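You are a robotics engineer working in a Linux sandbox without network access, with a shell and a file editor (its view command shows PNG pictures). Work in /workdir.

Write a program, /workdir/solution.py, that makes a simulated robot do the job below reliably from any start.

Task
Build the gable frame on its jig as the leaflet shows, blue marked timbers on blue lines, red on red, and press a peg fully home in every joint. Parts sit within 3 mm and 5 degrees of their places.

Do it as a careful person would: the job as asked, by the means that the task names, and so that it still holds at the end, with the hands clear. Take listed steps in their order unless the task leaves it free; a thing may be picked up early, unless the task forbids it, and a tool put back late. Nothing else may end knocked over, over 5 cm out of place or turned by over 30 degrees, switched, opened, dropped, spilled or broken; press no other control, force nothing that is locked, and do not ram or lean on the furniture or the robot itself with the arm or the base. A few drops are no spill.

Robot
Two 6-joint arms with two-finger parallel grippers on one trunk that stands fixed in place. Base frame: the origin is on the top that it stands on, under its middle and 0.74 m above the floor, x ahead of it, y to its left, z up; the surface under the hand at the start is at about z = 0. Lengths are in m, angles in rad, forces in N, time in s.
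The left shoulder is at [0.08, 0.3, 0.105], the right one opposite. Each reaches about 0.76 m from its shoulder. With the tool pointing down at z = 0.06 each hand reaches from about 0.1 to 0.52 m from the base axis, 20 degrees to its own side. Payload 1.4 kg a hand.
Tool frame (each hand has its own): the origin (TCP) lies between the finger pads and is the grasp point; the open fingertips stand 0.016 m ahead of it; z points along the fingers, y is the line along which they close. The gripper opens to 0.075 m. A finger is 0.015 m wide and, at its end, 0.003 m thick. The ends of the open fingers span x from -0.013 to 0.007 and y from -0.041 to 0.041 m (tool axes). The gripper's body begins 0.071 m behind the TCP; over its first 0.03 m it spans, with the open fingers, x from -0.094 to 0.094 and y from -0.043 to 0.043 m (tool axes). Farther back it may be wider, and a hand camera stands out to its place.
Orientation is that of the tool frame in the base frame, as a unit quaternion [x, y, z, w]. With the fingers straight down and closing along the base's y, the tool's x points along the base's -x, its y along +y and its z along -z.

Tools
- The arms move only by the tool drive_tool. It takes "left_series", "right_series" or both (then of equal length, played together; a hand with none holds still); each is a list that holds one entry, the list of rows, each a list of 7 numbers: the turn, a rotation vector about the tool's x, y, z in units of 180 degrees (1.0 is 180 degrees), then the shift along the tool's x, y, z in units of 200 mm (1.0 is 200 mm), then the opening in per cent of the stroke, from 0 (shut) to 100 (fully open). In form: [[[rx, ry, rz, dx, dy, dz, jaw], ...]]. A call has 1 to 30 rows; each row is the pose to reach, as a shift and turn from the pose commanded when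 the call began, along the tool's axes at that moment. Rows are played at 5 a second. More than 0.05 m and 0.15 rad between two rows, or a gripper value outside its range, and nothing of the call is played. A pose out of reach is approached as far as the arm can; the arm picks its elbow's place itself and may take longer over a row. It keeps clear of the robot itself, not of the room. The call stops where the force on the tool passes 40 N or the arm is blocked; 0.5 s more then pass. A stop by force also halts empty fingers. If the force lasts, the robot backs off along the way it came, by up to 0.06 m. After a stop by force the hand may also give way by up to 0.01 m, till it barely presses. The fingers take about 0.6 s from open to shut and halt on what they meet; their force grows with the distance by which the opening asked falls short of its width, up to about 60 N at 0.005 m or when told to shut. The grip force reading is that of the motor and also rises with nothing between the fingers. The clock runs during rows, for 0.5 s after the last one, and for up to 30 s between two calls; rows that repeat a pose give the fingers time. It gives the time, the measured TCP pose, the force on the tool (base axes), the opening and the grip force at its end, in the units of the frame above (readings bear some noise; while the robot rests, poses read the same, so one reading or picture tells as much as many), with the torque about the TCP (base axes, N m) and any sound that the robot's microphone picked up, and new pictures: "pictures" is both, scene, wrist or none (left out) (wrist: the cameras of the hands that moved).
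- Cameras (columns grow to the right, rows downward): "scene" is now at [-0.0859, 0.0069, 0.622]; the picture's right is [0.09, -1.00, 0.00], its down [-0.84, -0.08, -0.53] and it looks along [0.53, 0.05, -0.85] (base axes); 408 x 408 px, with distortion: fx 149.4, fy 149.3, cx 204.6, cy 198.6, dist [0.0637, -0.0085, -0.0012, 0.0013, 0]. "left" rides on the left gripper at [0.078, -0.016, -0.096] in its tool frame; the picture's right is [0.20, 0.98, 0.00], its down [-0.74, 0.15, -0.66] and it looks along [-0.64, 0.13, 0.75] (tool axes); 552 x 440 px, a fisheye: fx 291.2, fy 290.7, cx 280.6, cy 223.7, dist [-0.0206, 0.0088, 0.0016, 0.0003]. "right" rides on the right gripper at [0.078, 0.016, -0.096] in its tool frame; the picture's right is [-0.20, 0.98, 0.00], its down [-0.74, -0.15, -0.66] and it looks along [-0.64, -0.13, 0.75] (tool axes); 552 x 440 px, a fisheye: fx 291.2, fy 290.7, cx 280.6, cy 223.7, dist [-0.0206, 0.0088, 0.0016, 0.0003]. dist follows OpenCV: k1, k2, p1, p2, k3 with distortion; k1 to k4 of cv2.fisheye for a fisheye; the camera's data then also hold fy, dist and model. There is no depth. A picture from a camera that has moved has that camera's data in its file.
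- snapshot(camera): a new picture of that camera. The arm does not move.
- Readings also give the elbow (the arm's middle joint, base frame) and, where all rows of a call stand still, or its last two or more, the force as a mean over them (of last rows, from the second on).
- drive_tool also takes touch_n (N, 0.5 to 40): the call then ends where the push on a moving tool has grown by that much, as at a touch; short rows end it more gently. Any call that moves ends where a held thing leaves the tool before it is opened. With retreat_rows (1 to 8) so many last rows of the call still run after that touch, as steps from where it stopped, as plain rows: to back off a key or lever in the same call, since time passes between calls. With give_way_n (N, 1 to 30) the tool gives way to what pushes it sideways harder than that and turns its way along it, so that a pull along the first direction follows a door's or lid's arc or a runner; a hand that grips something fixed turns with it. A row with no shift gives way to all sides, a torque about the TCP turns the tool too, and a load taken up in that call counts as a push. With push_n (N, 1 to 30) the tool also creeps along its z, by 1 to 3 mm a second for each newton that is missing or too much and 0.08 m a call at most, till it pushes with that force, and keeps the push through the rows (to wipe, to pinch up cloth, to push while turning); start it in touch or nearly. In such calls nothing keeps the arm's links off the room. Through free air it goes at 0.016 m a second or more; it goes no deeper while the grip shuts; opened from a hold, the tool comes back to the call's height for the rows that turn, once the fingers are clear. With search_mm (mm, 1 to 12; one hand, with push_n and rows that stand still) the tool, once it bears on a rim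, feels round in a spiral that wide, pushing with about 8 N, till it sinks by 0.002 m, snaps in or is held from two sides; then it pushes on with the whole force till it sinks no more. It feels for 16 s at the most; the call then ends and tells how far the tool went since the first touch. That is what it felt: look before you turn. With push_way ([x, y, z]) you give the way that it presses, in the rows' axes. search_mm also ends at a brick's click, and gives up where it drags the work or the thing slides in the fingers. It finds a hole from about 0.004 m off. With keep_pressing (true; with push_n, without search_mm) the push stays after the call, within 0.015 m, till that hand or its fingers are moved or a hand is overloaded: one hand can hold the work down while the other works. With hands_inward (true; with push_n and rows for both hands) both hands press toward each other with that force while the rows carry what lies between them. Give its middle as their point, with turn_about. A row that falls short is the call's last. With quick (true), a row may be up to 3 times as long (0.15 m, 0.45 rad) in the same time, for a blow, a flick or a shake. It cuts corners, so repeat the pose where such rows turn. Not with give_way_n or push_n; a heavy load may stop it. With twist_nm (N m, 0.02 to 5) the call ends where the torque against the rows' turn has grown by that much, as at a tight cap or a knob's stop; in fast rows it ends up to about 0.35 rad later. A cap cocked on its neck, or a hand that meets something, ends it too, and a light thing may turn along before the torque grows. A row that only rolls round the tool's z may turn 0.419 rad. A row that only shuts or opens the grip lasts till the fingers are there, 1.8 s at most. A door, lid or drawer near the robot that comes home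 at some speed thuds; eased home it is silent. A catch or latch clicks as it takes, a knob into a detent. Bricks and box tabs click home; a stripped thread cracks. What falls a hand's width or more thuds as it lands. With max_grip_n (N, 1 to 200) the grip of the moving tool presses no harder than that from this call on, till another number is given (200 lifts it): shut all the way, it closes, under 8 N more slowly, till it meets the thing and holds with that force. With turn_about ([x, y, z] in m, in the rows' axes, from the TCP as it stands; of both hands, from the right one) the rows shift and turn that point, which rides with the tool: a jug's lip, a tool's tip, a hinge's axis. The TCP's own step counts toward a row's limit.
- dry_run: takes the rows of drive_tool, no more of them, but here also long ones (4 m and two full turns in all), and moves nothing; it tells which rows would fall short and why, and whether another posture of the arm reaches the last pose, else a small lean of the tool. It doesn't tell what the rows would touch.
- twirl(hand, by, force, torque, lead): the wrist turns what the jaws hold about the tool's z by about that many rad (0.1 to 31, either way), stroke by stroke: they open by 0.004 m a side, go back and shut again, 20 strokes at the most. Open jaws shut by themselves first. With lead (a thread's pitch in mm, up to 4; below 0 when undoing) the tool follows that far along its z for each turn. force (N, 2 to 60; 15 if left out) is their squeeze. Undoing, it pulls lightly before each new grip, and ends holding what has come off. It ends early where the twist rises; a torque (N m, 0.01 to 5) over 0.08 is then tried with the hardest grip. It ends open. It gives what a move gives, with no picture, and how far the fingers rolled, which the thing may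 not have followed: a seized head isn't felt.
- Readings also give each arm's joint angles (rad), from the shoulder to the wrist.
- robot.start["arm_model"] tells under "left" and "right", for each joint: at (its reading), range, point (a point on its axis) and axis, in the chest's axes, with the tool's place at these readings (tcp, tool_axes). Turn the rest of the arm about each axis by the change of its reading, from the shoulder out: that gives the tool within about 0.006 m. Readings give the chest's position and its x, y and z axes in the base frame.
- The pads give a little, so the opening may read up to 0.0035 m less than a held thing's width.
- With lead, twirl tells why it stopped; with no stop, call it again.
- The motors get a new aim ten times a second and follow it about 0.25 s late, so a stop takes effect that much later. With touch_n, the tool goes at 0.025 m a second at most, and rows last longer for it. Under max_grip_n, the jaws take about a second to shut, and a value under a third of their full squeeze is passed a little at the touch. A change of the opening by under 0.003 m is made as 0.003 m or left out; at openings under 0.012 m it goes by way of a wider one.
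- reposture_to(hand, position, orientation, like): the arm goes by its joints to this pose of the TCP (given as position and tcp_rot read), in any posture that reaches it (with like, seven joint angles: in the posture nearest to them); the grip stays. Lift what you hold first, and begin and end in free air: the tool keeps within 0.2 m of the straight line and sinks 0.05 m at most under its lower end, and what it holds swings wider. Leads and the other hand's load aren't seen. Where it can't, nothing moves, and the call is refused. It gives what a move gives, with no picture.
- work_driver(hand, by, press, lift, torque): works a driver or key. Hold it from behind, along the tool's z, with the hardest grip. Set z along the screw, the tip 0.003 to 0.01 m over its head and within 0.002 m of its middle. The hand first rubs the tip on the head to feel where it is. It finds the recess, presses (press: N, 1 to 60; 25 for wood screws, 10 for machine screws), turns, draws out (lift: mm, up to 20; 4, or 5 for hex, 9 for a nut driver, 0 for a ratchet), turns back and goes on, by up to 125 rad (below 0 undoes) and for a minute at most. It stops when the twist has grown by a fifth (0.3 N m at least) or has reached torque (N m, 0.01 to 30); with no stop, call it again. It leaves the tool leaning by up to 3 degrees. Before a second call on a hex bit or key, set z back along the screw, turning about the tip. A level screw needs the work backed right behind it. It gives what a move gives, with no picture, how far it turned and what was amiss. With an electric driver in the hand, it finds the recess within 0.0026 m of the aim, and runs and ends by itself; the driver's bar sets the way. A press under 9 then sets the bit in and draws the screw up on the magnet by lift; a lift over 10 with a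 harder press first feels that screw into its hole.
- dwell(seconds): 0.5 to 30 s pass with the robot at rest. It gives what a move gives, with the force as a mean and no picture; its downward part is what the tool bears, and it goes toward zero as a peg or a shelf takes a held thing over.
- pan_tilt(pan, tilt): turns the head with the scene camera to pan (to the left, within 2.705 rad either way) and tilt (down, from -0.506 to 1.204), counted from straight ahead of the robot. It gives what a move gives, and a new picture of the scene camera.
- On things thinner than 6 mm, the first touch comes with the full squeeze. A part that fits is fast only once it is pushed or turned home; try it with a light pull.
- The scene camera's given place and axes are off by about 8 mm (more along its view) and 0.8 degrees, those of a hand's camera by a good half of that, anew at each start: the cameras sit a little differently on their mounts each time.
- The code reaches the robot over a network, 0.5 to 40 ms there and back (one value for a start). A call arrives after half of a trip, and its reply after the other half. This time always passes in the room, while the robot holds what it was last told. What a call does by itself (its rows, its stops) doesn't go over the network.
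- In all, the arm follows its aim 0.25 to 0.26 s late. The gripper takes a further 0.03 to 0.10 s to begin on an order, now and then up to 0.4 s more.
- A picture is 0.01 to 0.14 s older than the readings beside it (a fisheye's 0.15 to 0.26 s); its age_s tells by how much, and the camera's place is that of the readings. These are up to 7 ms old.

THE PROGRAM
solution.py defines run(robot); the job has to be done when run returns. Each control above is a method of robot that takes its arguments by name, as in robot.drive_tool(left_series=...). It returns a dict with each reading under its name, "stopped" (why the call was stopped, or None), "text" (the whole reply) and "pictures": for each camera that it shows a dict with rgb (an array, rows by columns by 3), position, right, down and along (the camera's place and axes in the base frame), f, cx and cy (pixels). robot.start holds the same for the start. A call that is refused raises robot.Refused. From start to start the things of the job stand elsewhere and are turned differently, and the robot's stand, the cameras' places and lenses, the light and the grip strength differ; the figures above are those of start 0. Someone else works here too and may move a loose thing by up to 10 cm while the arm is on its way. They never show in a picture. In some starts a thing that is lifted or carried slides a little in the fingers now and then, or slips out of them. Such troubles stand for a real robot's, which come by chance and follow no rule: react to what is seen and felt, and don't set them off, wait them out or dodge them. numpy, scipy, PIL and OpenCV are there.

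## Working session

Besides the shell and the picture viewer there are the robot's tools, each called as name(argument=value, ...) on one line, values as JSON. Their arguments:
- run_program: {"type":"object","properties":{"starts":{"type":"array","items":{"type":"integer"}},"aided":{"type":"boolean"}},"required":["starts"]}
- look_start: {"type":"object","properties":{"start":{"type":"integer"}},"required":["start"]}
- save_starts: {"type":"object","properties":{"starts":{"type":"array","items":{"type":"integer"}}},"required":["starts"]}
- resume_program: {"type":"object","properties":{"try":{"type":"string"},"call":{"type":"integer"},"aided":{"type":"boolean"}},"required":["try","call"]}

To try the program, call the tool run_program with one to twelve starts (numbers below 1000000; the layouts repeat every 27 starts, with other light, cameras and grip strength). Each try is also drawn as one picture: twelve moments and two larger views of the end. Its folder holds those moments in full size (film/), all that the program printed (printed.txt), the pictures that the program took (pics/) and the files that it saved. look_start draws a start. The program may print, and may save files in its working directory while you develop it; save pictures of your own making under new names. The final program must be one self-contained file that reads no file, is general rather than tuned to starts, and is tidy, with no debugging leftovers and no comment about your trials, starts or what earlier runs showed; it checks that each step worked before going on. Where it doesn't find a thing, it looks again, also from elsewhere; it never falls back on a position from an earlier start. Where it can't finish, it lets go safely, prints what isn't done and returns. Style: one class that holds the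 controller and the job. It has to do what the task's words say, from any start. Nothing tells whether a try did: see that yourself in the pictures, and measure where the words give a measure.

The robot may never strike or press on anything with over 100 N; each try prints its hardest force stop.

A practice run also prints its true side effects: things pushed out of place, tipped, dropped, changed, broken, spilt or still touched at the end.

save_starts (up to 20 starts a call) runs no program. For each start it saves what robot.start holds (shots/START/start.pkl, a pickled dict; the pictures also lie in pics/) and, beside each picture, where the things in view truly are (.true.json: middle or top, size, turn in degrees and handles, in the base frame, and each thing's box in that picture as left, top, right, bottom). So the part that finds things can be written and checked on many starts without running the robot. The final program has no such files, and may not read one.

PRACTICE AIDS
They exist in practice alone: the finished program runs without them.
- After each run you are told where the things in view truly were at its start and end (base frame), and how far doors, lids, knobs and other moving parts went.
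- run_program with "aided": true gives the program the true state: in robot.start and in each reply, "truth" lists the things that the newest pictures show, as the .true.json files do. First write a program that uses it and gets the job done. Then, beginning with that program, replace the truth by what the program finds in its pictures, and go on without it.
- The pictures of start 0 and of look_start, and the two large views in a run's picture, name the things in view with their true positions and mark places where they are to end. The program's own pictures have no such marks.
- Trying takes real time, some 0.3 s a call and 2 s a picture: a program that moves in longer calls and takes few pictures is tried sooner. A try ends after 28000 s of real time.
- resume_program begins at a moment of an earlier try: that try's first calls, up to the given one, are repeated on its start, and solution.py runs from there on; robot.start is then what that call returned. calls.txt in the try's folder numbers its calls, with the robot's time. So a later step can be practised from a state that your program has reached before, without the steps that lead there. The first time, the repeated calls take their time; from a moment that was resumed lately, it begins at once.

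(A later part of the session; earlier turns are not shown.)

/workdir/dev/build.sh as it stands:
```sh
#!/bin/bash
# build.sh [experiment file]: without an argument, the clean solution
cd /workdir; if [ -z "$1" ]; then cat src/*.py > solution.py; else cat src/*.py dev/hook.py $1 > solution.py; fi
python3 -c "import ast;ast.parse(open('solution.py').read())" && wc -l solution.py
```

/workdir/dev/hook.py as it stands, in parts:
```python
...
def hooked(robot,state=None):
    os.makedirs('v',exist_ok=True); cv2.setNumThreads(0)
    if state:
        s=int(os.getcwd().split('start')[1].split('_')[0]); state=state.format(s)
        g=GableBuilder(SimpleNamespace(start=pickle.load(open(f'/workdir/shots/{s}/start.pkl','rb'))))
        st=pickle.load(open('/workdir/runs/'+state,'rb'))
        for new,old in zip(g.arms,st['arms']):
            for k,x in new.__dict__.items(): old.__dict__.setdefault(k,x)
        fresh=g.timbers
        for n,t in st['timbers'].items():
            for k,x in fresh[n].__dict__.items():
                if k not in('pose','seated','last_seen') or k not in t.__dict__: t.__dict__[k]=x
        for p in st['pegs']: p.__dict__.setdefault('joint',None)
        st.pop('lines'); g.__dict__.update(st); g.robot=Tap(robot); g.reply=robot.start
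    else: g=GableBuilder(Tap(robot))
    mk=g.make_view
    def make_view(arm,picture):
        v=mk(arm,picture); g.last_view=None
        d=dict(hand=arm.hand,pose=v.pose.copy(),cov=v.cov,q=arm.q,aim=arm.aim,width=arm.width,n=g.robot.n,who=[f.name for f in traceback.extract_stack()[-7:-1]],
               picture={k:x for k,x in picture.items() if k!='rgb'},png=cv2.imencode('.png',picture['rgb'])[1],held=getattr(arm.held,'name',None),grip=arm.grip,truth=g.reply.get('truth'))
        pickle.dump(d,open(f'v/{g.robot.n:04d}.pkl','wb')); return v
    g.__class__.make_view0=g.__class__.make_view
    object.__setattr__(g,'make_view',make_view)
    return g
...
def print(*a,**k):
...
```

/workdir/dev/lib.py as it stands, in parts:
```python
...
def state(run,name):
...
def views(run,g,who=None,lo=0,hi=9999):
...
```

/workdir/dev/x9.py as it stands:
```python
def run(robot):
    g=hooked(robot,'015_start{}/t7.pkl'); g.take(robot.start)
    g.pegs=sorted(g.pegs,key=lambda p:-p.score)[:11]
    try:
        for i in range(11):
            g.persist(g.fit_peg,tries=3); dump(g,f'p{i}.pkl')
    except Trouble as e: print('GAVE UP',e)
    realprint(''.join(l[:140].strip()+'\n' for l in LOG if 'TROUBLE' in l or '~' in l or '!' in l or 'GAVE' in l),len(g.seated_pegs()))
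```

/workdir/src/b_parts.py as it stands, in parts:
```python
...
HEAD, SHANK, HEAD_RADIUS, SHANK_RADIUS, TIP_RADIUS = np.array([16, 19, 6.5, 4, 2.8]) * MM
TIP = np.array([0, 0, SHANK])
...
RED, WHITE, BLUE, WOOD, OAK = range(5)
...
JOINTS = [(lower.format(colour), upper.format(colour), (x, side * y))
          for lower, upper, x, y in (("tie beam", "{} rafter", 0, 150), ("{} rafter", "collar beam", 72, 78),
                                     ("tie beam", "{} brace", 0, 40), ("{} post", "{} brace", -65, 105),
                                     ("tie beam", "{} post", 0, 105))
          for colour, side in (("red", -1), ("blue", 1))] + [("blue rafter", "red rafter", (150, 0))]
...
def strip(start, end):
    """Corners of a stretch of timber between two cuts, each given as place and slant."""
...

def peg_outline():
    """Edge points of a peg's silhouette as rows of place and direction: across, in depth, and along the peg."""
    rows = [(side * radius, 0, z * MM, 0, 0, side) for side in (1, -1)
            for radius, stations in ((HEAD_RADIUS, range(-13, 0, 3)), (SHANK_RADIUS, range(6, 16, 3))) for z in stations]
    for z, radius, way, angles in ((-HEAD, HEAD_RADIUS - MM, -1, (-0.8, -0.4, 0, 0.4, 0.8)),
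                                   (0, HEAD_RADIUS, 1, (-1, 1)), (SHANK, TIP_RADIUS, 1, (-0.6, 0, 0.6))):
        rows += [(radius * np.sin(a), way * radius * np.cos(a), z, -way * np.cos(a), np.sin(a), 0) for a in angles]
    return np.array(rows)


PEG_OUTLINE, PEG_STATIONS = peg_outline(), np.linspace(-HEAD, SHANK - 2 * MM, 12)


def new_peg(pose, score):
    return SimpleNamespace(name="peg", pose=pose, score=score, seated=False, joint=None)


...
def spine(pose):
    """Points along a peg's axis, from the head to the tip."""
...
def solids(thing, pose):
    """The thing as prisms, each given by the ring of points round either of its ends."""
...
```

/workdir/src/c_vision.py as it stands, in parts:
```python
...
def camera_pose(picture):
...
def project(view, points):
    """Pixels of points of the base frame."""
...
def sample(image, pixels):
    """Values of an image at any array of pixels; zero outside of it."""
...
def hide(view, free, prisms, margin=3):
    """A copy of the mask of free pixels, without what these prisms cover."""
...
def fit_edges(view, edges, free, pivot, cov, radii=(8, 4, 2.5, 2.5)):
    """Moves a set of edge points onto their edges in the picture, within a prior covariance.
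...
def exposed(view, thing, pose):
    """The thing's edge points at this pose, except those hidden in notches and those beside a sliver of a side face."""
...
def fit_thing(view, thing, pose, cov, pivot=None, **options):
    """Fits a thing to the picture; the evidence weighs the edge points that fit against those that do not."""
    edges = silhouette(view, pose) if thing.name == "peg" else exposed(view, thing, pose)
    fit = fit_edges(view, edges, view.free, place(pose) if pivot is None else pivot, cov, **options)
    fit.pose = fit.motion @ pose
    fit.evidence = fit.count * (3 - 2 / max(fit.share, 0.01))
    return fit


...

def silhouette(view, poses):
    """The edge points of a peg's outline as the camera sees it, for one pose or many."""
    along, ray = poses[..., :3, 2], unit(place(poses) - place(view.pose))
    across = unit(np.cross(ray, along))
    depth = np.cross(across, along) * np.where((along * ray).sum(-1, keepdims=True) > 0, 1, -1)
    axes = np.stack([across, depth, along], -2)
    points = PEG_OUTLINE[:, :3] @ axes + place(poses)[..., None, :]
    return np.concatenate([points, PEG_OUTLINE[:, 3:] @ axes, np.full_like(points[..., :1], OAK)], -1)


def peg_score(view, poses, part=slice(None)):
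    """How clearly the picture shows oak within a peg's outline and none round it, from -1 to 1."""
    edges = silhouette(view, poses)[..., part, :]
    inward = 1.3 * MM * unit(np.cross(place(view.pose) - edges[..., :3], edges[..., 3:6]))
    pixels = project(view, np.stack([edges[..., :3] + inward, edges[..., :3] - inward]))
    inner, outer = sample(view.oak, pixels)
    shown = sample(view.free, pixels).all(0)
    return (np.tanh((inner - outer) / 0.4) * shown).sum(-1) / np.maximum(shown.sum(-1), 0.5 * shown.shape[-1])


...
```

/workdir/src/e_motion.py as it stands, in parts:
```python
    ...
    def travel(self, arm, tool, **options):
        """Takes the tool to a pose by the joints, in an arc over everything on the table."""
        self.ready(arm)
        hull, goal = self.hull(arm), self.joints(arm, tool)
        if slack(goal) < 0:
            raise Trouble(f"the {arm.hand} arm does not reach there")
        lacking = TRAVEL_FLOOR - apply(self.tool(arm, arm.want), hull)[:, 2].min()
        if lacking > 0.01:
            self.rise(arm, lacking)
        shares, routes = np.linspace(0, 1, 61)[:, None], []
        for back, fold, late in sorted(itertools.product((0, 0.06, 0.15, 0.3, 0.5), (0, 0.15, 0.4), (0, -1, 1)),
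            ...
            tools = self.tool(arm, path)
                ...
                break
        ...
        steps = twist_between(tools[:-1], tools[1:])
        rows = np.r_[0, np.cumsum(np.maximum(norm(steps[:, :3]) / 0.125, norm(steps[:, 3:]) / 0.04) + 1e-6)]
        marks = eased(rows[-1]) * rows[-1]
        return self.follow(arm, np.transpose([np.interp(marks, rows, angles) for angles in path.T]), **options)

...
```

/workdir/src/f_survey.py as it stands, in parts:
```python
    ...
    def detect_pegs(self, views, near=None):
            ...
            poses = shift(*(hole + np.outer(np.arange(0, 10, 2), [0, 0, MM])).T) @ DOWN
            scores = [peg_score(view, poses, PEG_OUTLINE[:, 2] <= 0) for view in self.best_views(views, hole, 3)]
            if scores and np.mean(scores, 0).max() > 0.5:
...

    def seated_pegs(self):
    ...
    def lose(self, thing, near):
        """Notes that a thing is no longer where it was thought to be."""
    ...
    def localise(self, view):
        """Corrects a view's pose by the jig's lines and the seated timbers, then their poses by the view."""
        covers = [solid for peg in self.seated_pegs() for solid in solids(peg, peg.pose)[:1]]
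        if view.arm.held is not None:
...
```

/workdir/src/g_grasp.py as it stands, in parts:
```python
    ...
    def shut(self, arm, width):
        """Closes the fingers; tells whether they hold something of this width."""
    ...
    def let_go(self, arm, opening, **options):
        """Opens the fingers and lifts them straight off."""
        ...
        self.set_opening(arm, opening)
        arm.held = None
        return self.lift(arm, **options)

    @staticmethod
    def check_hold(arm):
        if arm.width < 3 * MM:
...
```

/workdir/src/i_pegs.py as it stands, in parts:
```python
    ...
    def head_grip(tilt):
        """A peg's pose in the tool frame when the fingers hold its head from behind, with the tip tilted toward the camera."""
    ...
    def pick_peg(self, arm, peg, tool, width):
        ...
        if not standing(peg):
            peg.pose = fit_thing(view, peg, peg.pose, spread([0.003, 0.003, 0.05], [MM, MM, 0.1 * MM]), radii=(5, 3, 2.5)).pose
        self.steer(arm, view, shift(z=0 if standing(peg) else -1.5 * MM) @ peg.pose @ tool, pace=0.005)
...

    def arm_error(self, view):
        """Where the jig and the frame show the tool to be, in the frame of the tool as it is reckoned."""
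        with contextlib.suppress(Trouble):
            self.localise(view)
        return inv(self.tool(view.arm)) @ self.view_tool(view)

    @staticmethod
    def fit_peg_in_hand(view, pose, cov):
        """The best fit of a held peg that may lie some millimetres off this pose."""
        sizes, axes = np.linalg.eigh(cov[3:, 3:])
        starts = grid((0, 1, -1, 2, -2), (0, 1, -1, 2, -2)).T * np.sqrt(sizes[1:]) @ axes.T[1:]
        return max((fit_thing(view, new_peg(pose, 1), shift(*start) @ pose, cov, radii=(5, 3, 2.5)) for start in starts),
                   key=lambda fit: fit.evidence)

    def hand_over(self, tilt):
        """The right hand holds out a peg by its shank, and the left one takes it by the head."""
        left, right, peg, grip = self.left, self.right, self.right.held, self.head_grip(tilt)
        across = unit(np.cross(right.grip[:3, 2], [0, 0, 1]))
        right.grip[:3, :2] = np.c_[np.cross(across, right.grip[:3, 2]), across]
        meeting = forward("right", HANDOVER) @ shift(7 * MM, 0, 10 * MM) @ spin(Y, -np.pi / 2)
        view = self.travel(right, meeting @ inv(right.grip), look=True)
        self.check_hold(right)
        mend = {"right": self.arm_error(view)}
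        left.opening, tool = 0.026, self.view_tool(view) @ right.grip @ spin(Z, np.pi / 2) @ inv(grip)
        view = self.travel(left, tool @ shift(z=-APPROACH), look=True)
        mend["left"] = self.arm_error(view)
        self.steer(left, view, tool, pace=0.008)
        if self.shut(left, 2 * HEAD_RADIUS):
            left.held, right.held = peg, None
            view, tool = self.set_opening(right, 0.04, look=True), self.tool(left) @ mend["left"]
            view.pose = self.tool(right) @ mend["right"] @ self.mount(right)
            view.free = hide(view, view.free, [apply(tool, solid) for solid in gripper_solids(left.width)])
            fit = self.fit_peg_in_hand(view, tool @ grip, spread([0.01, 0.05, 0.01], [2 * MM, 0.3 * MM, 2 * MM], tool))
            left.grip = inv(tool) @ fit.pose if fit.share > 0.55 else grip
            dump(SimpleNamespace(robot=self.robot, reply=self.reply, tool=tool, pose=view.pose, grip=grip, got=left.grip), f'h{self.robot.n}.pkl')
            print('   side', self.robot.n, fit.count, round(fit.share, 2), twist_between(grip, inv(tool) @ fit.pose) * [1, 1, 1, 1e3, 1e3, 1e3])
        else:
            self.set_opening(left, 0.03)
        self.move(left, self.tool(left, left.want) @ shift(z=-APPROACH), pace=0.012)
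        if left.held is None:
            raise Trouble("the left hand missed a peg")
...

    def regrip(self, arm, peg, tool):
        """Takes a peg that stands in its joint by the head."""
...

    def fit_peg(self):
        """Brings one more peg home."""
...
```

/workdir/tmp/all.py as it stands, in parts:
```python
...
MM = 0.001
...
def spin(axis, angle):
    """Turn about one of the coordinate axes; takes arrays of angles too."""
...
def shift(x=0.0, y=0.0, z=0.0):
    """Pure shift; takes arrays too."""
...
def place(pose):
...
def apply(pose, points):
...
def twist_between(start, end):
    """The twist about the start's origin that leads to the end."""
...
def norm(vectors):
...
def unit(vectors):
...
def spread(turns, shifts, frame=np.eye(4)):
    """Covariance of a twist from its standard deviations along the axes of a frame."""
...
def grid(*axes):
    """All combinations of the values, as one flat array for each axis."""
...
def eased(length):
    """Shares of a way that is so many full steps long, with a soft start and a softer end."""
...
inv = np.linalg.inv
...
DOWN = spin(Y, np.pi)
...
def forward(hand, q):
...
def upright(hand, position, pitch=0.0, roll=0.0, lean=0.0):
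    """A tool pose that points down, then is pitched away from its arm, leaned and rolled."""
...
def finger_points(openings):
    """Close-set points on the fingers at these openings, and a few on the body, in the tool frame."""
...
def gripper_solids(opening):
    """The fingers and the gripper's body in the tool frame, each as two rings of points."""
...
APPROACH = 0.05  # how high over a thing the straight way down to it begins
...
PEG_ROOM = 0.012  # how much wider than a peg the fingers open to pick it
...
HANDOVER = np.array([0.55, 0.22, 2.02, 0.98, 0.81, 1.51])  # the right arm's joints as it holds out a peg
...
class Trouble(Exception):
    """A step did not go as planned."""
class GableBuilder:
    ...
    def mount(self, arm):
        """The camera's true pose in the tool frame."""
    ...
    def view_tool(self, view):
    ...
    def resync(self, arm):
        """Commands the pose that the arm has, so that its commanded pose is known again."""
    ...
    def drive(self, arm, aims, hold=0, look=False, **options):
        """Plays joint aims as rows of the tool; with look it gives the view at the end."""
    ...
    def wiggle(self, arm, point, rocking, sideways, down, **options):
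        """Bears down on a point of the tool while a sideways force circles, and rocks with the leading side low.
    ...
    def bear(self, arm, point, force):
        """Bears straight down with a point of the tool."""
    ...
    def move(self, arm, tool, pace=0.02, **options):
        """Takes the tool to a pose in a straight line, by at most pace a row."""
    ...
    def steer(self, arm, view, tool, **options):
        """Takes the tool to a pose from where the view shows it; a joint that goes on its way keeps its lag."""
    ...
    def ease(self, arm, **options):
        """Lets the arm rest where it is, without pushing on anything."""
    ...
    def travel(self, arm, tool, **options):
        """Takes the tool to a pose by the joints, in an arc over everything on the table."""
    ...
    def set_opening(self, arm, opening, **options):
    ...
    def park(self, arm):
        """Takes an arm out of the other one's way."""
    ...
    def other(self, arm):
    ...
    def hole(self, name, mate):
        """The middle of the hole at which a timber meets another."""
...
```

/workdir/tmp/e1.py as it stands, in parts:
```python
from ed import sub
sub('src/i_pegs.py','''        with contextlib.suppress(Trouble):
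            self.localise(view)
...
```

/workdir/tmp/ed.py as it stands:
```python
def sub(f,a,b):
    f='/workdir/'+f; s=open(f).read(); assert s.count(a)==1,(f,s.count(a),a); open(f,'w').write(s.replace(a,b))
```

View /workdir/tmp/a.png

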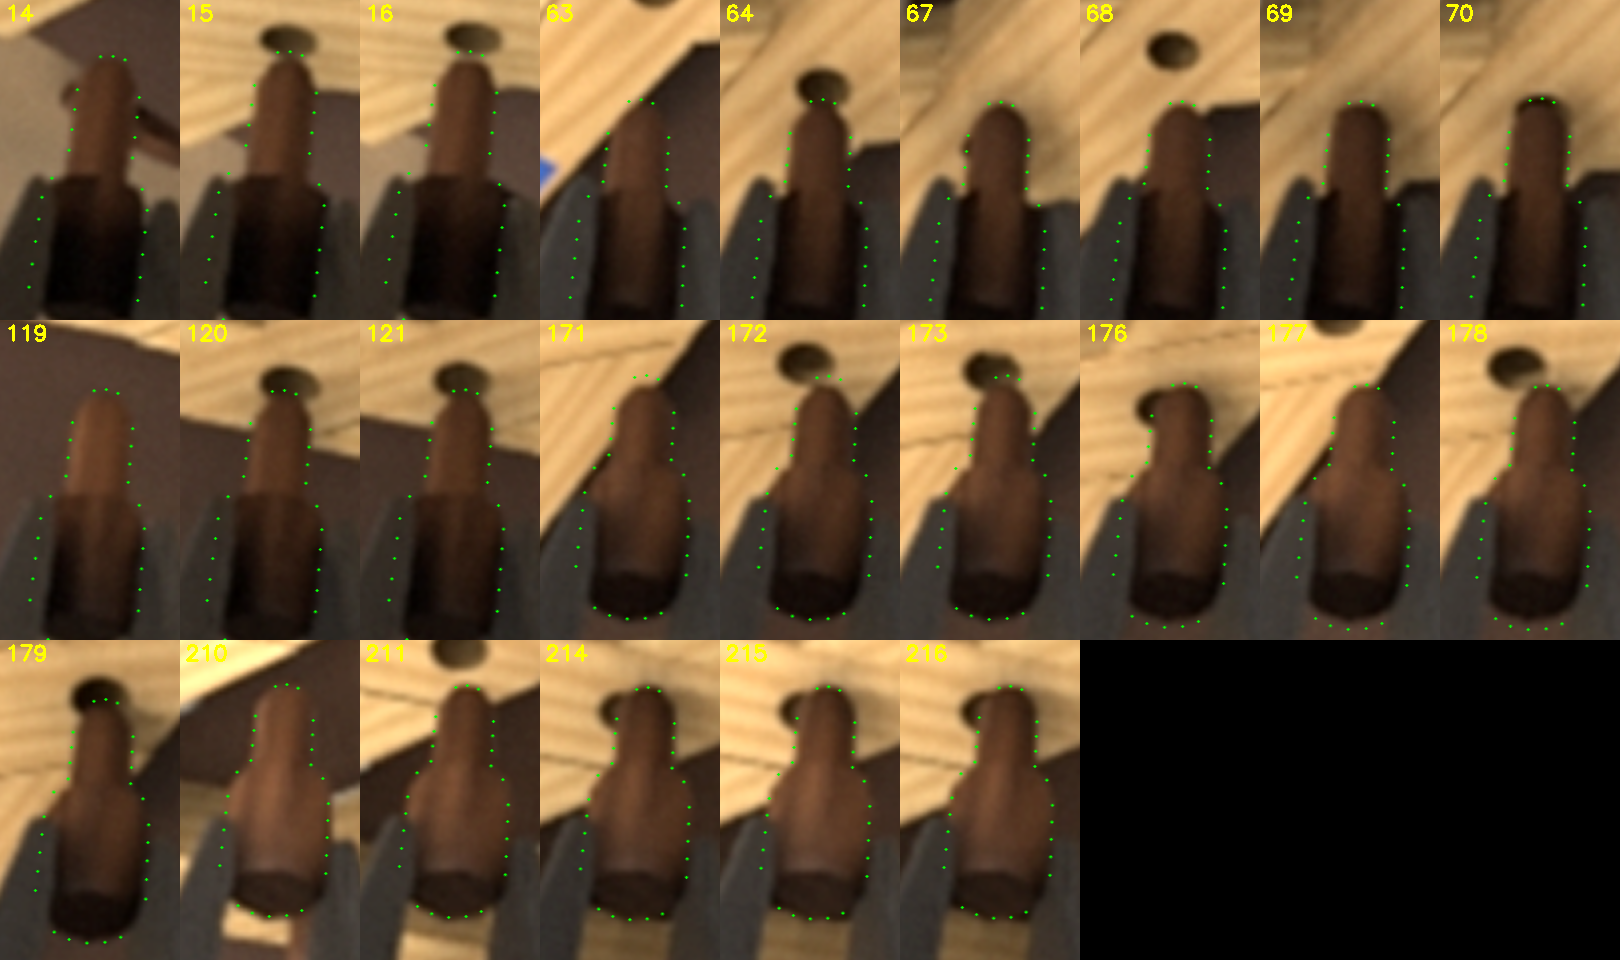

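```bash
cd /workdir; cat > tmp/e2.py <<'E'
from ed import sub
import re
sub('src/b_parts.py','''def peg_outline():''','''def peg_outline(shoulder):''')
sub('src/b_parts.py','''    """Edge points of a peg's silhouette as rows of place and direction: across, in depth, and along the peg."""''',
'''    """Edge points of a peg's silhouette as rows of place and direction: across, in depth, and along the peg.

    The head's shoulder has its points at the given angles."""''')
sub('src/b_parts.py','(0, HEAD_RADIUS, 1, (-1, 1)), (SHANK','(0, HEAD_RADIUS - 0.2 * MM, 1, shoulder), (SHANK')
sub('src/b_parts.py','''PEG_OUTLINE, PEG_STATIONS = peg_outline(), np.linspace(-HEAD, SHANK - 2 * MM, 12)
''','''PEG_OUTLINE, PEG_STATIONS = peg_outline((-1, 1)), np.linspace(-HEAD, SHANK - 2 * MM, 12)
HEAD_OUTLINE = np.array([row for row in peg_outline((-1, -0.6, -0.2, 0.2, 0.6, 1)) if row[2] <= 0])
SHANK_OUTLINE = PEG_OUTLINE[PEG_OUTLINE[:, 2] > 0]
''')
sub('src/b_parts.py','seated=False, joint=None)','seated=False, joint=None, presses=0)')
sub('src/c_vision.py','def silhouette(view, poses):','def silhouette(view, poses, outline=PEG_OUTLINE):')
sub('src/c_vision.py','''    points = PEG_OUTLINE[:, :3] @ axes + place(poses)[..., None, :]
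    return np.concatenate([points, PEG_OUTLINE[:, 3:] @ axes, np.full_like(points[..., :1], OAK)], -1)
''','''    points = outline[:, :3] @ axes + place(poses)[..., None, :]
    return np.concatenate([points, outline[:, 3:] @ axes, np.full_like(points[..., :1], OAK)], -1)


def fit_peg(view, pose, cov, outline=PEG_OUTLINE):
    """Fits a peg's outline to the picture, from starts all over the range that the covariance allows."""
    sizes, axes = np.linalg.eigh(cov[3:, 3:])
    reaches = np.round(2.2 * np.sqrt(sizes) / (2 * MM))
    fits = []
    for start in 2 * MM * grid(*(np.arange(-reach, reach + 1) for reach in reaches)).T @ axes.T:
        fit = fit_edges(view, silhouette(view, shift(*start) @ pose, outline), view.free, place(pose), cov, (4, 2.5, 2.5))
        fit.pose = fit.motion @ shift(*start) @ pose
        step = place(fit.pose) - place(pose)
        fit.evidence = fit.count * (3 - 2 / max(fit.share, 0.01)) - 0.3 * step @ inv(cov[3:, 3:]) @ step
        fits.append(fit)
    return max(fits, key=lambda fit: fit.evidence)
''')
sub('src/c_vision.py','def peg_score(view, poses, part=slice(None)):','def peg_score(view, poses, outline=PEG_OUTLINE):')
sub('src/c_vision.py','edges = silhouette(view, poses)[..., part, :]','edges = silhouette(view, poses, outline)')
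sub('src/c_vision.py','''    """Fits a thing to the picture; the evidence weighs the edge points that fit against those that do not."""
    edges = silhouette(view, pose) if thing.name == "peg" else exposed(view, thing, pose)
    fit = fit_edges(view, edges, view.free,''','''    """Fits a flat thing to the picture; the evidence weighs the edge points that fit against those that do not."""
    fit = fit_edges(view, exposed(view, thing, pose), view.free,''')
sub('src/f_survey.py','peg_score(view, poses, PEG_OUTLINE[:, 2] <= 0)','peg_score(view, poses, HEAD_OUTLINE)')
sub('src/f_survey.py','covers = [solid for peg in self.seated_pegs() for solid in solids(peg, peg.pose)[:1]]','covers = [solid for peg in self.pegs for solid in solids(peg, peg.pose)[:2 - peg.seated]]')
sub('src/i_pegs.py','fit_thing(view, peg, peg.pose, spread([0.003, 0.003, 0.05], [MM, MM, 0.1 * MM]), radii=(5, 3, 2.5)).pose','fit_peg(view, peg.pose, spread([0.003, 0.003, 0.05], [MM, MM, 0.1 * MM])).pose')
s=open('/workdir/src/i_pegs.py').read()
s=s[:s.index('    def arm_error')]+'''    def arm_error(self, view):
        """Where the jig and the frame show the tool to be, in the frame of the tool as it is reckoned."""
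        with contextlib.suppress(Trouble):
            self.localise(view)
        return inv(self.tool(view.arm)) @ self.view_tool(view)

    def see_across(self, view, tool, pose, cov, outline):
        """The pose of a peg that the other hand holds, with its tool at this pose."""
        fingers = gripper_solids(self.other(view.arm).width)
        view.free = hide(view, view.free, [apply(tool, solid) for solid in fingers], 1)
        fit = fit_peg(view, pose, cov, outline)
        print('   across', self.robot.n, fit.count, round(fit.share, 2), (place(inv(pose) @ fit.pose) * 1e3).round(1))
        return fit.pose if fit.share > 0.55 else pose

    def hand_over(self, tilt):
        """The right hand holds out a peg by its shank, and the left one takes it by the head."""
        left, right, grip = self.left, self.right, self.head_grip(tilt)
        across = unit(np.cross(right.grip[:3, 2], [0, 0, 1]))
        right.grip[:3, :2] = np.c_[np.cross(across, right.grip[:3, 2]), across]
        right.grip = right.grip @ spin(Z, np.pi / 2)
        meeting = forward("right", HANDOVER) @ shift(7 * MM, 0, 10 * MM) @ spin(Y, -np.pi / 2) @ spin(Z, np.pi / 2)
        right_error = self.arm_error(self.travel(right, meeting @ inv(right.grip), look=True))
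        self.check_hold(right)
        left.opening, pose = 0.026, self.tool(right) @ right_error @ right.grip
        self.travel(left, pose @ inv(grip) @ shift(z=-APPROACH))
        view = self.move(left, pose @ inv(grip) @ shift(z=-0.02), pace=0.008, look=True)
        left_error = self.arm_error(view)
        pose = self.see_across(view, pose @ inv(right.grip), pose, spread([0.01] * 3, [0.4 * MM, 1.5 * MM, 2 * MM], pose), PEG_OUTLINE)
        self.steer(left, view, pose @ inv(grip), pace=0.006)
        if self.shut(left, 2 * HEAD_RADIUS):
            left.held, right.held = right.held, None
            view, tool = self.set_opening(right, 0.04, look=True), self.tool(left) @ left_error
            view.pose = self.tool(right) @ right_error @ self.mount(right)
            cov = spread([0.01, 0.02, 0.01], [2 * MM, 0.1 * MM, 2.5 * MM], tool)
            left.grip = inv(tool) @ self.see_across(view, tool, tool @ grip, cov, SHANK_OUTLINE)
        else:
            self.set_opening(left, 0.03)
        self.move(left, self.tool(left, left.want) @ shift(z=-APPROACH), pace=0.012)
        if left.held is None:
            raise Trouble("the left hand missed a peg")

    # ---- driving pegs home

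    def open_joints(self):
        return [joint for joint in JOINTS if joint not in [peg.joint for peg in self.pegs]]

    def home(self, joint):
        """The pose of a peg that is home in a joint."""
        return shift(*self.hole(joint[1], joint[0])) @ DOWN

    def measure_peg(self, view, doubt):
        """Measures how a peg that is held by the head sits in the fingers, save for its distance from the camera."""
        arm, tool = view.arm, self.view_tool(view)
        axes = tool.copy()
        axes[:3, 2] = unit(apply(tool @ arm.grip, TIP[None])[0] - place(view.pose))
        axes[:3, 0] = unit(np.cross(axes[:3, 1], axes[:3, 2]))
        fit = fit_peg(view, tool @ arm.grip, spread([0.003] * 3, [doubt, doubt / 2, 0.01 * MM], axes), SHANK_OUTLINE)
        if fit.share > 0.7:
            arm.grip = inv(tool) @ fit.pose
        print('    measured', fit.count, round(fit.share, 2), (apply(arm.grip, TIP[None])[0] * 1e3).round(1))

    def peg_error(self, view, doubt=0):
        """Adds to the view the held peg's tip, how far that is off its hole, and how high over its home.

        With a doubt (m), the peg is first measured in the fingers."""
        self.check_hold(view.arm)
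        if doubt:
            self.measure_peg(view, doubt)
        view.tip = apply(self.view_tool(self.localise(view)) @ view.arm.grip, TIP[None])[0]
        miss = view.tip - apply(self.home(view.arm.held.joint), TIP[None])[0]
        view.off, view.high = norm(miss[:2]), miss[2]
        print('    ', self.robot.n, (miss * 1e3).round(1))
        return view

    def slide_on_ray(self, view, way, length):
        """Corrects the held peg's distance from the camera, so that its tip goes so far this way."""
        ray = unit(view.tip - place(view.pose))
        view.arm.grip = shift(*length / (ray @ way) * ray @ self.view_tool(view)[:3, :3]) @ view.arm.grip

    def enter_hole(self, arm, turn):
        """Steers the held peg's tip into its hole; where it lands on the rim, that tells its distance from the camera."""
        def goal(high):
            return shift(z=high) @ self.home(arm.held.joint) @ spin(Z, turn) @ inv(arm.grip)

        self.park(self.other(arm))
        view = self.travel(arm, goal(SHANK + 0.02), look=True)
        for attempt in range(9):
            self.peg_error(view, 1.5 * MM)
            for _ in range(4 if attempt else 3):
                view = self.steer(arm, view, goal(SHANK + (5 if attempt else 6) * MM), pace=0.006, look=True)
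                if self.peg_error(view, 0.4 * MM).off < MM:
                    break
            self.steer(arm, view, goal(SHANK - 6 * MM), pace=0.004, push=(place(arm.grip), 2))
            self.bear(arm, apply(arm.grip, TIP[None])[0], 16)
            view = self.peg_error(self.ease(arm, look=True))
            hidden = sample(view.oak, project(view, view.tip + [[0, 0, MM]]))[0] < 0.5
            print('    tip', sample(view.oak, project(view, view.tip + [[0, 0, MM]])))
            if hidden and view.high < SHANK - 2 * MM and view.off < 5 * MM:
                way = unit((view.tip - place(view.pose)) * (1, 1, 0))
                self.slide_on_ray(view, way, (place(goal(0) @ arm.grip) - view.tip) @ way)
                print('   entered', attempt, (apply(arm.grip, TIP[None])[0] * 1e3).round(1))
                return
            self.slide_on_ray(view, np.eye(3)[Z], 0.75 * np.clip(SHANK - view.high, -5 * MM, 5 * MM))
            view = self.move(arm, shift(z=0.016) @ self.tool(arm), pace=0.008, look=True)
        raise Trouble("a peg does not find its hole")

    def press_peg(self, arm):
        """Presses the held peg home, works the timbers into line where it sticks, lets go and looks how it sits."""
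        peg, tip = arm.held, apply(arm.grip, TIP[None])[0]
        for attempt in range(3):
            if attempt:
                self.wiggle(arm, tip, np.diag([0.05, 0.05, 0]), 3 + 0.7 * (attempt + peg.presses), 4)
            with contextlib.suppress(Trouble):  # the robot ends a press that is too much for its joints
                self.bear(arm, tip, 26)
                if attempt or peg.presses:
                    self.wiggle(arm, tip, np.diag([0.03, 0.03, 0]), 2, 26)
                    self.bear(arm, tip, 34)
            if self.peg_error(self.ease(arm, look=True)).high < 3 * MM:
                break
        print('  clearance', -apply(inv(arm.grip), finger_points([0]))[:, 2].max() * 1e3)
        view = self.leave_peg(arm, look=True)
        peg.presses += 1
        peg.seated = self.standing_out(view, peg) < (0.8 + 0.4 * peg.presses) * MM or peg.presses > 5

    def leave_peg(self, arm, **options):
        """Lets go of a peg that stands in its joint."""
        peg = arm.held
        view = self.let_go(arm, 2 * HEAD_RADIUS + PEG_ROOM, **options)
        peg.pose = self.home(peg.joint)
        self.pegs.append(peg)
        return view

    def standing_out(self, view, peg):
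        """Measures how far a peg stands out of its joint."""
        self.localise(view)
        home = self.home(peg.joint)
        fit = fit_peg(view, shift(z=4 * MM) @ home, spread([0.005] * 3, [0.2 * MM, 0.2 * MM, 5 * MM]), HEAD_OUTLINE)
        oak = sample(view.oak, project(view, spine(home)[:5])).mean()
        print('  checked', self.robot.n, fit.count, round(fit.share, 2), oak.round(2), ((place(fit.pose) - place(home)) * 1e3).round(1))
        if oak < 0.3 and fit.share < 0.6:
            self.lose(peg, place(home))
            raise Trouble("a peg is not in its joint")
        peg.pose = fit.pose
        return peg.pose[2, 3] - home[2, 3]

'''+s[s.index('    def regrip'):]
s=s.replace('def fit_peg(self):','def place_peg(self):')
open('/workdir/src/i_pegs.py','w').write(s)
sub('src/g_grasp.py','''                arm.held = None
            lacking''','''                arm.held = None
            if arm.held is not None and arm.held.name == "peg" and arm.held.joint:
                if (self.tool(arm) @ arm.grip)[2, 3] < self.home(arm.held.joint)[2, 3] + SHANK - 4 * MM:
                    self.leave_peg(arm)  # pulling at it would lift its timber
            lacking''')
sub('dev/hook.py',"p.__dict__.setdefault('joint',None)","p.__dict__.setdefault('joint',None); p.__dict__.setdefault('presses',0)")
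sub('dev/x9.py','g.fit_peg','g.place_peg')
E
cd tmp && python3 e2.py && cd .. && cat > tmp/t47.py <<'E'
exec(open('/workdir/dev/lib.py').read())
run='028_start5';g=state(run,'p3.pkl');g.robot=SimpleNamespace(n=0)
for n in (32,34,50,88,105,139,141,158,195,227,229):
    v=views(run,g,None,n,n)[0];tool=g.view_tool(v);v.arm.held=None;g.robot.n=n
    j=min(JOINTS,key=lambda j:norm(place(g.home(j))-place(tool@shift(z=.03))+(0,0,.05)))
    p=new_peg(g.home(j),1);p.joint=j;g.pegs.append(p);t=time.time()
    try: g.standing_out(v,p)
    except Trouble as e: print(e)
print(time.time()-t)
E
python3 tmp/t47.py
```

```text
  checked 32 16 0.76 0.84 [-0.  -0.   0.4]
  checked 34 19 0.9 0.8 [ 0.   0.  -0.9]
  checked 50 19 0.9 0.87 [ 0.   0.  -1.2]
  checked 88 20 0.95 0.98 [ 0.   0.1 -0.1]
  checked 105 19 0.9 0.99 [0.  0.1 0.2]
  checked 139 16 0.76 0.99 [-0.1 -0.1  0.9]
  checked 141 13 0.62 0.88 [ 0.1 -0.1 -0.7]
  checked 158 19 0.9 0.92 [ 0.1 -0.1 -0.1]
  checked 195 14 0.67 0.94 [-0.  -0.1  0.3]
  checked 227 0 0.0 0.0 [ 0.  0. -6.]
a peg is not in its joint
  checked 229 0 0.0 0.0 [-0.   0.  -1.6]
a peg is not in its joint
0.32060861587524414
```

```bash
cd /workdir; dev/build.sh dev/x9.py; cat > dev/plog.py <<'E'
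import sys,re
# one line per peg from a log
for run in sys.argv[1:]:
    print(run); cur=''
    for l in open(f'/workdir/runs/{run}/log.txt'):
        t=l.split()
        if not t: continue
        if t[0]=='peg': print(cur); cur=f'{t[1]} c{t[2]} {t[3][0]}{float(t[4])*1e3:.0f}{t[5][0]} '
        elif t[0]=='joint': cur+=re.search(r'\((-?\d+, -?\d+)\)\) ([\d.]+)',l).expand(r'J\1 t\2 ').replace(', ',','); nom=[float(x) for x in l.split('[')[-1].strip(']\n').split()]
        elif t[0]=='across': cur+=f'a{t[3]}'+re.sub(r'\s+',' ',l[l.index('['):].strip())+' '
        elif t[0]=='entered': e=[float(x) for x in l.split('[')[-1].strip(']\n').split()]; cur+=f'E{t[1]}({e[0]-nom[0]:.1f},{e[2]-nom[2]:.1f}) h'
        elif t[0].isdigit() and ' h' in cur[-22:] and 'cl' not in cur[-22:] and '[[' not in l: cur+=l.split()[-1].strip(']')+' '
        elif t[0]=='clearance': cur+=f'cl{float(t[1]):.0f} '
        elif t[0]=='checked': cur+=f'chk{t[3]}:{t[-1].strip("]")} ' if t[-1]!=']' else f'chk{t[3]}:{t[-2]} '
        elif t[0] in('TROUBLE','GAVE','~'): cur+='\n  **'+l.strip()[:110]+'** '
        elif t[0]=='!': cur+='! '
    print(cur)
E
```

```text
1909 solution.py
```

resume_program(try="015_start5", call=238)

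```text
start 5: the program ran to its end; ended at 1085 s after 198 calls; force stops 0; side effects: none; picture: runs/030_start5/film.png
truly, at the start (base frame, m): tie beam middle [0.366, 0.273, 0.01], turned -1.0 degrees; collar beam middle [0.296, 0.436, 0.01], turned -4.0 degrees; blue marked post middle [0.459, 0.533, 0.01], turned -26.0 degrees; blue marked brace middle [0.286, -0.284, 0.01], turned 1.0 degrees; blue marked rafter middle [0.369, -0.23, 0.01], turned -1.0 degrees; red marked post middle [0.465, -0.275, 0.01], turned 0.0 degrees; red marked brace middle [0.575, 0.394, 0.01], turned -13.0 degrees; red marked rafter middle [0.354, 0.33, 0.01], turned -4.0 degrees; oak peg middle [0.636, -0.271, 0.007], turned 82.0 degrees; oak peg middle [0.168, -0.408, 0.007], turned -118.0 degrees; oak peg middle [0.158, -0.304, 0.007], turned 76.0 degrees; oak peg middle [0.169, -0.21, 0.007], turned -67.0 degrees; oak peg middle [0.117, -0.051, 0.007], turned -73.0 degrees; oak peg middle [0.47, -0.444, 0.007], turned 47.0 degrees; oak peg middle [0.441, -0.187, 0.007], turned -168.0 degrees; oak peg middle [0.348, -0.483, 0.007], turned -123.0 degrees
truly, at the end (base frame, m): tie beam middle [0.368, 0.031, 0.022], turned -90.0 degrees; collar beam middle [0.44, 0.031, 0.022], turned -90.0 degrees; blue marked post middle [0.306, 0.135, 0.022], turned 1.0 degrees; blue marked brace middle [0.336, 0.103, 0.022], turned -45.0 degrees; blue marked rafter middle [0.431, 0.118, 0.022], turned -45.0 degrees; red marked post middle [0.306, -0.075, 0.022], turned 0.0 degrees; red marked brace middle [0.336, -0.042, 0.022], turned 45.0 degrees; red marked rafter middle [0.43, -0.057, 0.022], turned 45.0 degrees; oak peg middle [0.368, 0.181, 0.03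], turned 68.0 degrees; oak peg middle [0.158, -0.304, 0.007], turned 76.0 degrees; oak peg middle [0.368, 0.07, 0.03], turned 31.0 degrees; oak peg middle [0.117, -0.051, 0.007], turned -73.0 degrees; oak peg middle [0.44, -0.047, 0.03], turned 52.0 degrees; oak peg middle [0.441, -0.187, 0.007], turned -168.0 degrees; oak peg middle [0.368, -0.119, 0.03], turned 27.0 degrees; oak peg middle [0.54, -0.359, 0.007], turned -29.0 degrees
TROUBLE a peg has moved 190
TROUBLE a peg has moved 194
TROUBLE a peg has moved 198
GAVE UP a peg has moved
 6
```

```bash
cd /workdir; python3 dev/plog.py 030_start5
```

```text
030_start5

0 c0.6 r8T J0,-150 t0.55 a0.75[-0. 2. 1.2] a1.0[ 0.4 -0. -4.2] E0(-3.0,-3.7) h-0.1 cl0 chk0.67:0.4 
24 c0.8 r8T J0,150 t0.26 a0.82[-0.1 1.7 0.3] a1.0[ 0.4 -0. -0.6] E0(-0.1,-0.9) h cl4 chk0.95:-0. 
50 c0.9 r8T J72,-78 t0.4 a0.8[0.1 1.3 3.8] a1.0[-2.7 -0. -4.6] E1(-3.7,-5.3) h0.2 cl-2 chk0.76:-0. 
81 c1.0 r8T J72,78 t0.26 a0.0[-0. -2. -0.] a0.9[-2.3 -0. 2. ] E1(-1.2,0.5) h0.3 cl5 chk0.9:-0.6 
113 c1.0 r8T J0,-40 t0.26 a0.83[0. 1.5 1.4] a1.0[ 1.3 0. -1.1] E0(0.7,-0.9) h-0.6 cl4 chk0.95:0.3 
140 c2.3 r8T J0,40 t0.26 a0.75[ 0.1 3.8 -0.4] a1.0[-0. -0. -1.3] E3(0.1,-2.8) h cl2 chk0.95:-0.2 
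188 c2.9 r8T 
  **TROUBLE a peg has moved 190** 
193 c4.3 r8T 
  **TROUBLE a peg has moved 194** 
197 c3.7 r8T 
  **TROUBLE a peg has moved 198** 
  **GAVE UP a peg has moved** 
```

```bash
cd /workdir; grep '^peg' runs/030_start5/log.txt | tail -3; ls runs/030_start5/*.pkl; python3 tmp/t24.py 030_start5:p5:190,194,198,8,32,58; ls runs/030_start5/v | tr '\n' ' ' | cut -c1-400
```

```text
peg 188 2.9 right 0.008 True [ 530.085 -372.518    6.5  ] [-0.989  0.     0.149]
peg 193 4.3 right 0.008 True [ 435.098 -196.706    6.5  ] [ 0.955  0.    -0.296]
peg 197 3.7 right 0.008 True [ 423.853 -198.375    6.5  ] [ 0.825  0.    -0.565]
runs/030_start5/p0.pkl
runs/030_start5/p1.pkl
runs/030_start5/p2.pkl
runs/030_start5/p3.pkl
runs/030_start5/p4.pkl
runs/030_start5/p5.pkl
runs/030_start5/trouble190.pkl
runs/030_start5/trouble194.pkl
runs/030_start5/trouble198.pkl
0002.pkl 0003.pkl 0007.pkl 0009.pkl 0012.pkl 0015.pkl 0016.pkl 0019.pkl 0021.pkl 0024.pkl 0026.pkl 0027.pkl 0031.pkl 0033.pkl 0036.pkl 0039.pkl 0040.pkl 0041.pkl 0042.pkl 0045.pkl 0047.pkl 0050.pkl 0052.pkl 0053.pkl 0057.pkl 0059.pkl 0062.pkl 0065.pkl 0066.pkl 0069.pkl 0070.pkl 0071.pkl 0072.pkl 0073.pkl 0076.pkl 0078.pkl 0081.pkl 0083.pkl 0084.pkl 0088.pkl 0090.pkl 0093.pkl 0096.pkl 0097.pkl 0098
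```

View /workdir/tmp/a.png

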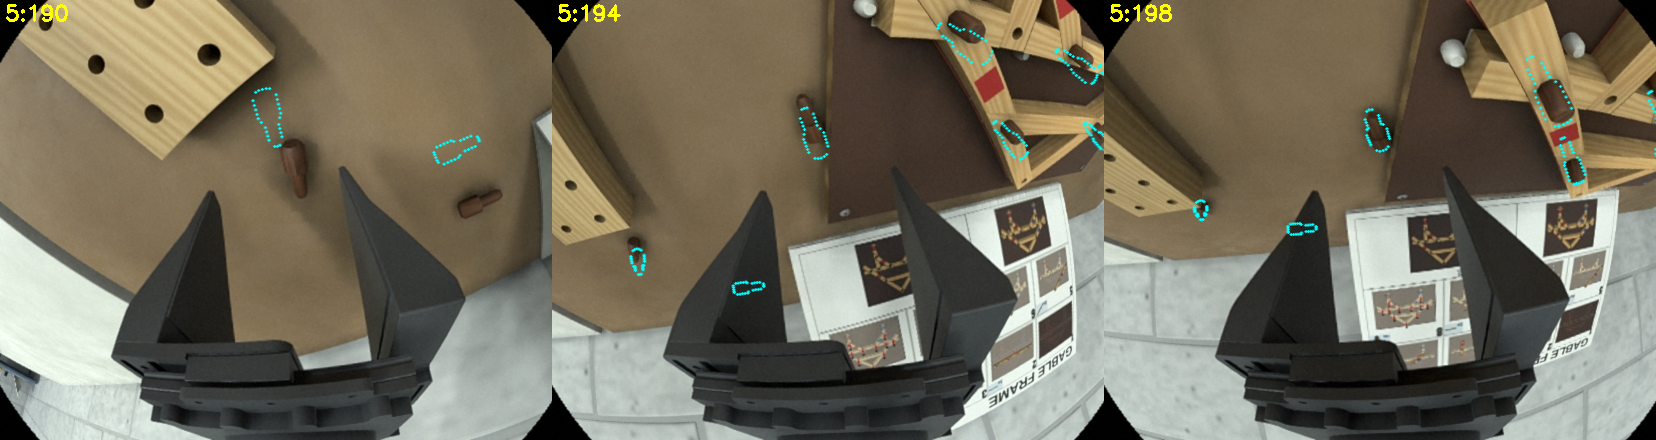

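```bash
cd /workdir; cat > tmp/t48.py <<'E'
exec(open('/workdir/dev/lib.py').read())
run='030_start5';g=state(run,'p5.pkl')
for n in (142,190,194,198):
  for v in views(run,g,None,n,n):
    print(n,v.hand,v.q,v.aim-v.q,v.picture.get('age_s'),v.who[-4:],place(v.pose),twist_between(camera_pose(v.picture),forward(v.hand,v.q)@v.arm.mount))
E
python3 tmp/t48.py; sed -n '424,437p' runs/030_start5/calls.txt; sed -n '/^peg 188/,$p' runs/030_start5/log.txt | head
```

```text
142 right [ 0.38  -0.368  2.349  1.301 -0.001  1.496] [ 0.003 -0.007  0.01   0.004 -0.006  0.001] 0.248 ['reach_for', 'travel', 'follow', 'drive'] [ 0.177 -0.136  0.165] [-0.001  0.    -0.001  0.     0.     0.   ]
190 right [-0.133  0.981  0.576  1.373 -0.075  0.283] [ 0.002  0.02  -0.027  0.022 -0.004  0.006] 0.248 ['reach_for', 'travel', 'follow', 'drive'] [ 0.47  -0.318  0.154] [ 0.001  0.001 -0.001  0.     0.     0.   ]
194 right [ 0.215  0.276  1.711  0.78   0.183 -0.023] [ 0.004 -0.017  0.027 -0.008  0.007 -0.01 ] 0.254 ['reach_for', 'travel', 'follow', 'drive'] [ 0.324 -0.221  0.147] [ 0.001 -0.001 -0.001 -0.    -0.    -0.001]
198 right [ 0.334 -0.018  2.127  0.374 -0.056  0.008] [ 0.003 -0.012  0.012 -0.013 -0.008 -0.001] 0.253 ['reach_for', 'travel', 'follow', 'drive'] [ 0.286 -0.211  0.108] [ 0.002 -0.002 -0.    -0.    -0.    -0.001]
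424 1059.3 s drive_tool
425 1060.8 s drive_tool
426 1063.2 s drive_tool
427 1067.2 s drive_tool
428 1069.5 s drive_tool
429 1071.3 s drive_tool
430 1072.7 s drive_tool
431 1073.5 s drive_tool
432 1077.2 s drive_tool
433 1079.4 s drive_tool
434 1080.8 s drive_tool
435 1081.7 s drive_tool
436 1084.8 s drive_tool
peg 188 2.9 right 0.008 True [ 530.085 -372.518    6.5  ] [-0.989  0.     0.149]
TROUBLE a peg has moved 190
saved trouble190.pkl at call 190 clock 1069.5 cpu 47
peg 193 4.3 right 0.008 True [ 435.098 -196.706    6.5  ] [ 0.955  0.    -0.296]
TROUBLE a peg has moved 194
saved trouble194.pkl at call 194 clock 1077.2 cpu 50
peg 197 3.7 right 0.008 True [ 423.853 -198.375    6.5  ] [ 0.825  0.    -0.565]
TROUBLE a peg has moved 198
saved trouble198.pkl at call 198 clock 1084.8 cpu 51
GAVE UP a peg has moved
```

```bash
cd /workdir; cat > dev/x13.py <<'E'
def run(robot):
    g=hooked(robot); arm=g.right; g.resync(arm)
    A=np.array([-.3,-.1,2.0,.6,0,0]); 
    g.drive(arm,np.linspace(arm.aim,A,14)[1:],hold=5)
    for name,D in (('elbow',np.array([0,.9,-1.35,.45,0,0])),('yaw',np.array([-.9,0,0,0,0,0])),('roll',np.array([0,0,0,0,0,1.5]))):
        for step in (.3,.2,.15,.12,.1):
            if name!='elbow' and step>.15: continue
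            for a,b in ((A,A+D),(A+D,A)):
                t=g.reply['clock']; sh=eased(abs(D).max()/step)
                g.drive(arm,a+sh[:,None]*(b-a),hold=1); q=arm.q; dt=g.reply['clock']-t
                g.drive(arm,[b],hold=4)
                realprint(name,step,len(sh),round(dt,1),((arm.q-q)*1e3).round().astype(int))
E
dev/build.sh dev/x13.py
```

```text
1913 solution.py
```

run_program(starts=[5])

```text
start 5: the program ran to its end; ended at 118 s after 46 calls; force stops 0; side effects: none; picture: runs/031_start5/film.png
truly, at the start (base frame, m): tie beam middle [0.366, 0.273, 0.01], turned -1.0 degrees; collar beam middle [0.296, 0.436, 0.01], turned -4.0 degrees; blue marked post middle [0.459, 0.533, 0.01], turned -26.0 degrees; blue marked brace middle [0.286, -0.284, 0.01], turned 1.0 degrees; blue marked rafter middle [0.369, -0.23, 0.01], turned -1.0 degrees; red marked post middle [0.465, -0.275, 0.01], turned 0.0 degrees; red marked brace middle [0.575, 0.394, 0.01], turned -13.0 degrees; red marked rafter middle [0.354, 0.33, 0.01], turned -4.0 degrees; oak peg middle [0.636, -0.271, 0.007], turned 82.0 degrees; oak peg middle [0.168, -0.408, 0.007], turned -118.0 degrees; oak peg middle [0.158, -0.304, 0.007], turned 76.0 degrees; oak peg middle [0.169, -0.21, 0.007], turned -67.0 degrees; oak peg middle [0.117, -0.051, 0.007], turned -73.0 degrees; oak peg middle [0.47, -0.444, 0.007], turned 47.0 degrees; oak peg middle [0.441, -0.187, 0.007], turned -168.0 degrees; oak peg middle [0.348, -0.483, 0.007], turned -123.0 degrees
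truly, at the end (base frame, m): tie beam middle [0.366, 0.273, 0.01], turned -1.0 degrees; collar beam middle [0.296, 0.436, 0.01], turned -4.0 degrees; blue marked post middle [0.459, 0.533, 0.01], turned -26.0 degrees; blue marked brace middle [0.286, -0.284, 0.01], turned 1.0 degrees; blue marked rafter middle [0.369, -0.23, 0.01], turned -1.0 degrees; red marked post middle [0.465, -0.275, 0.01], turned 0.0 degrees; red marked brace middle [0.575, 0.394, 0.01], turned -13.0 degrees; red marked rafter middle [0.354, 0.33, 0.01], turned -4.0 degrees; oak peg middle [0.636, -0.271, 0.007], turned 82.0 degrees; oak peg middle [0.158, -0.304, 0.007], turned 76.0 degrees; oak peg middle [0.169, -0.21, 0.007], turned -67.0 degrees; oak peg middle [0.117, -0.051, 0.007], turned -73.0 degrees; oak peg middle [0.47, -0.444, 0.007], turned 47.0 degrees; oak peg middle [0.441, -0.187, 0.007], turned -168.0 degrees; oak peg middle [0.348, -0.483, 0.007], turned -123.0 degrees; oak peg middle [0.54, -0.359, 0.007], turned -29.0 degrees
elbow 0.3 7 2.5 [ 0 -4  4 -6  1  0]
elbow 0.3 7 2.3 [-1  0  0  0  0 -1]
elbow 0.2 9 2.5 [  0   1 -12   2   0  -2]
elbow 0.2 9 2.5 [0 0 1 0 0 0]
elbow 0.15 12 3.1 [ 0 -3  6 -5  0  0]
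elbow 0.15 12 3.2 [ 0  0 -1  1  0  0]
elbow 0.12 14 3.6 [ 0  0  0 -1  0  0]
elbow 0.12 14 3.6 [0 0 1 0 0 0]
elbow 0.1 16 4.0 [ 0  1 -3  1  0  0]
elbow 0.1 16 3.9 [0 0 1 0 0 0]
yaw 0.15 9 3.5 [0 0 0 0 0 0]
yaw 0.15 9 3.5 [ 0  1 -1  1  1 -2]
yaw 0.12 10 2.8 [0 0 1 0 0 0]
yaw 0.12 10 2.8 [0 0 0 0 0 0]
yaw 0.1 12 3.2 [0 0 0 0 0 0]
yaw 0.1 12 3.2 [ 0  0 -1  1  0  0]
roll 0.15 13 5.2 [ 0  0 -1  0  0  0]
roll 0.15 13 5.2 [ 0  0 -1  0  0  0]
roll 0.12 15 3.8 [0 0 0 0 0 0]
roll 0.12 15 3.7 [0 0 0 0 0 0]
roll 0.1 18 4.3 [-2 -1  2 -2  2  1]
roll 0.1 18 4.3 [0 0 0 0 0 0]
```

```bash
cd /workdir; python3 - <<'E'
import sys; sys.path.insert(0,'/workdir/tmp')
from ed import sub
sub('src/e_motion.py','''        rows = np.r_[0, np.cumsum(np.maximum(norm(steps[:, :3]) / 0.125, norm(steps[:, 3:]) / 0.04) + 1e-6)]
''','''        sizes = [norm(steps[:, :3]) / 0.125, norm(steps[:, 3:]) / 0.04, np.abs(np.diff(path, axis=0)).max(1) / JSTEP]
        rows = np.r_[0, np.cumsum(np.max(sizes, 0) + 1e-6)]
''')
E
cat > dev/x13.py <<'E'
JSTEP=9
def run(robot):
    global JSTEP
    g=hooked(robot); arm=g.right; g.resync(arm)
    P=[upright('right',p,pi,r) for p,pi,r in (((.33,-.39,.125),.15,0),((.53,-.37,.065),.15,.3),((.43,-.2,.065),.3,0),((.2,-.1,.065),0,1),((.6,-.25,.065),.4,0),((.25,-.45,.065),0,-1))]
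    for JSTEP,hold in ((9,0),(.12,0),(.12,1),(.12,2)):
        out=[]
        for T in P[1:]+P[:1]:
            v=g.travel(arm,T,look=True,hold=hold); q=arm.q; w=g.drive(arm,[arm.aim],hold=2,look=True)
            a,b=(cv2.cvtColor(x.picture['rgb'],cv2.COLOR_RGB2GRAY) for x in (v,w))
            c=cv2.goodFeaturesToTrack(b,60,.02,8,mask=cv2.erode(w.free,np.ones((41,41),np.uint8))); d,ok,_=cv2.calcOpticalFlowPyrLK(b,a,c,None,maxLevel=4)
            out.append((round(float(np.median(norm((d-c)[ok>0]))),1),int(abs(arm.q-q).max()*1e3)))
        realprint(JSTEP,hold,out)
E
dev/build.sh dev/x13.py
```

```text
1915 solution.py
```

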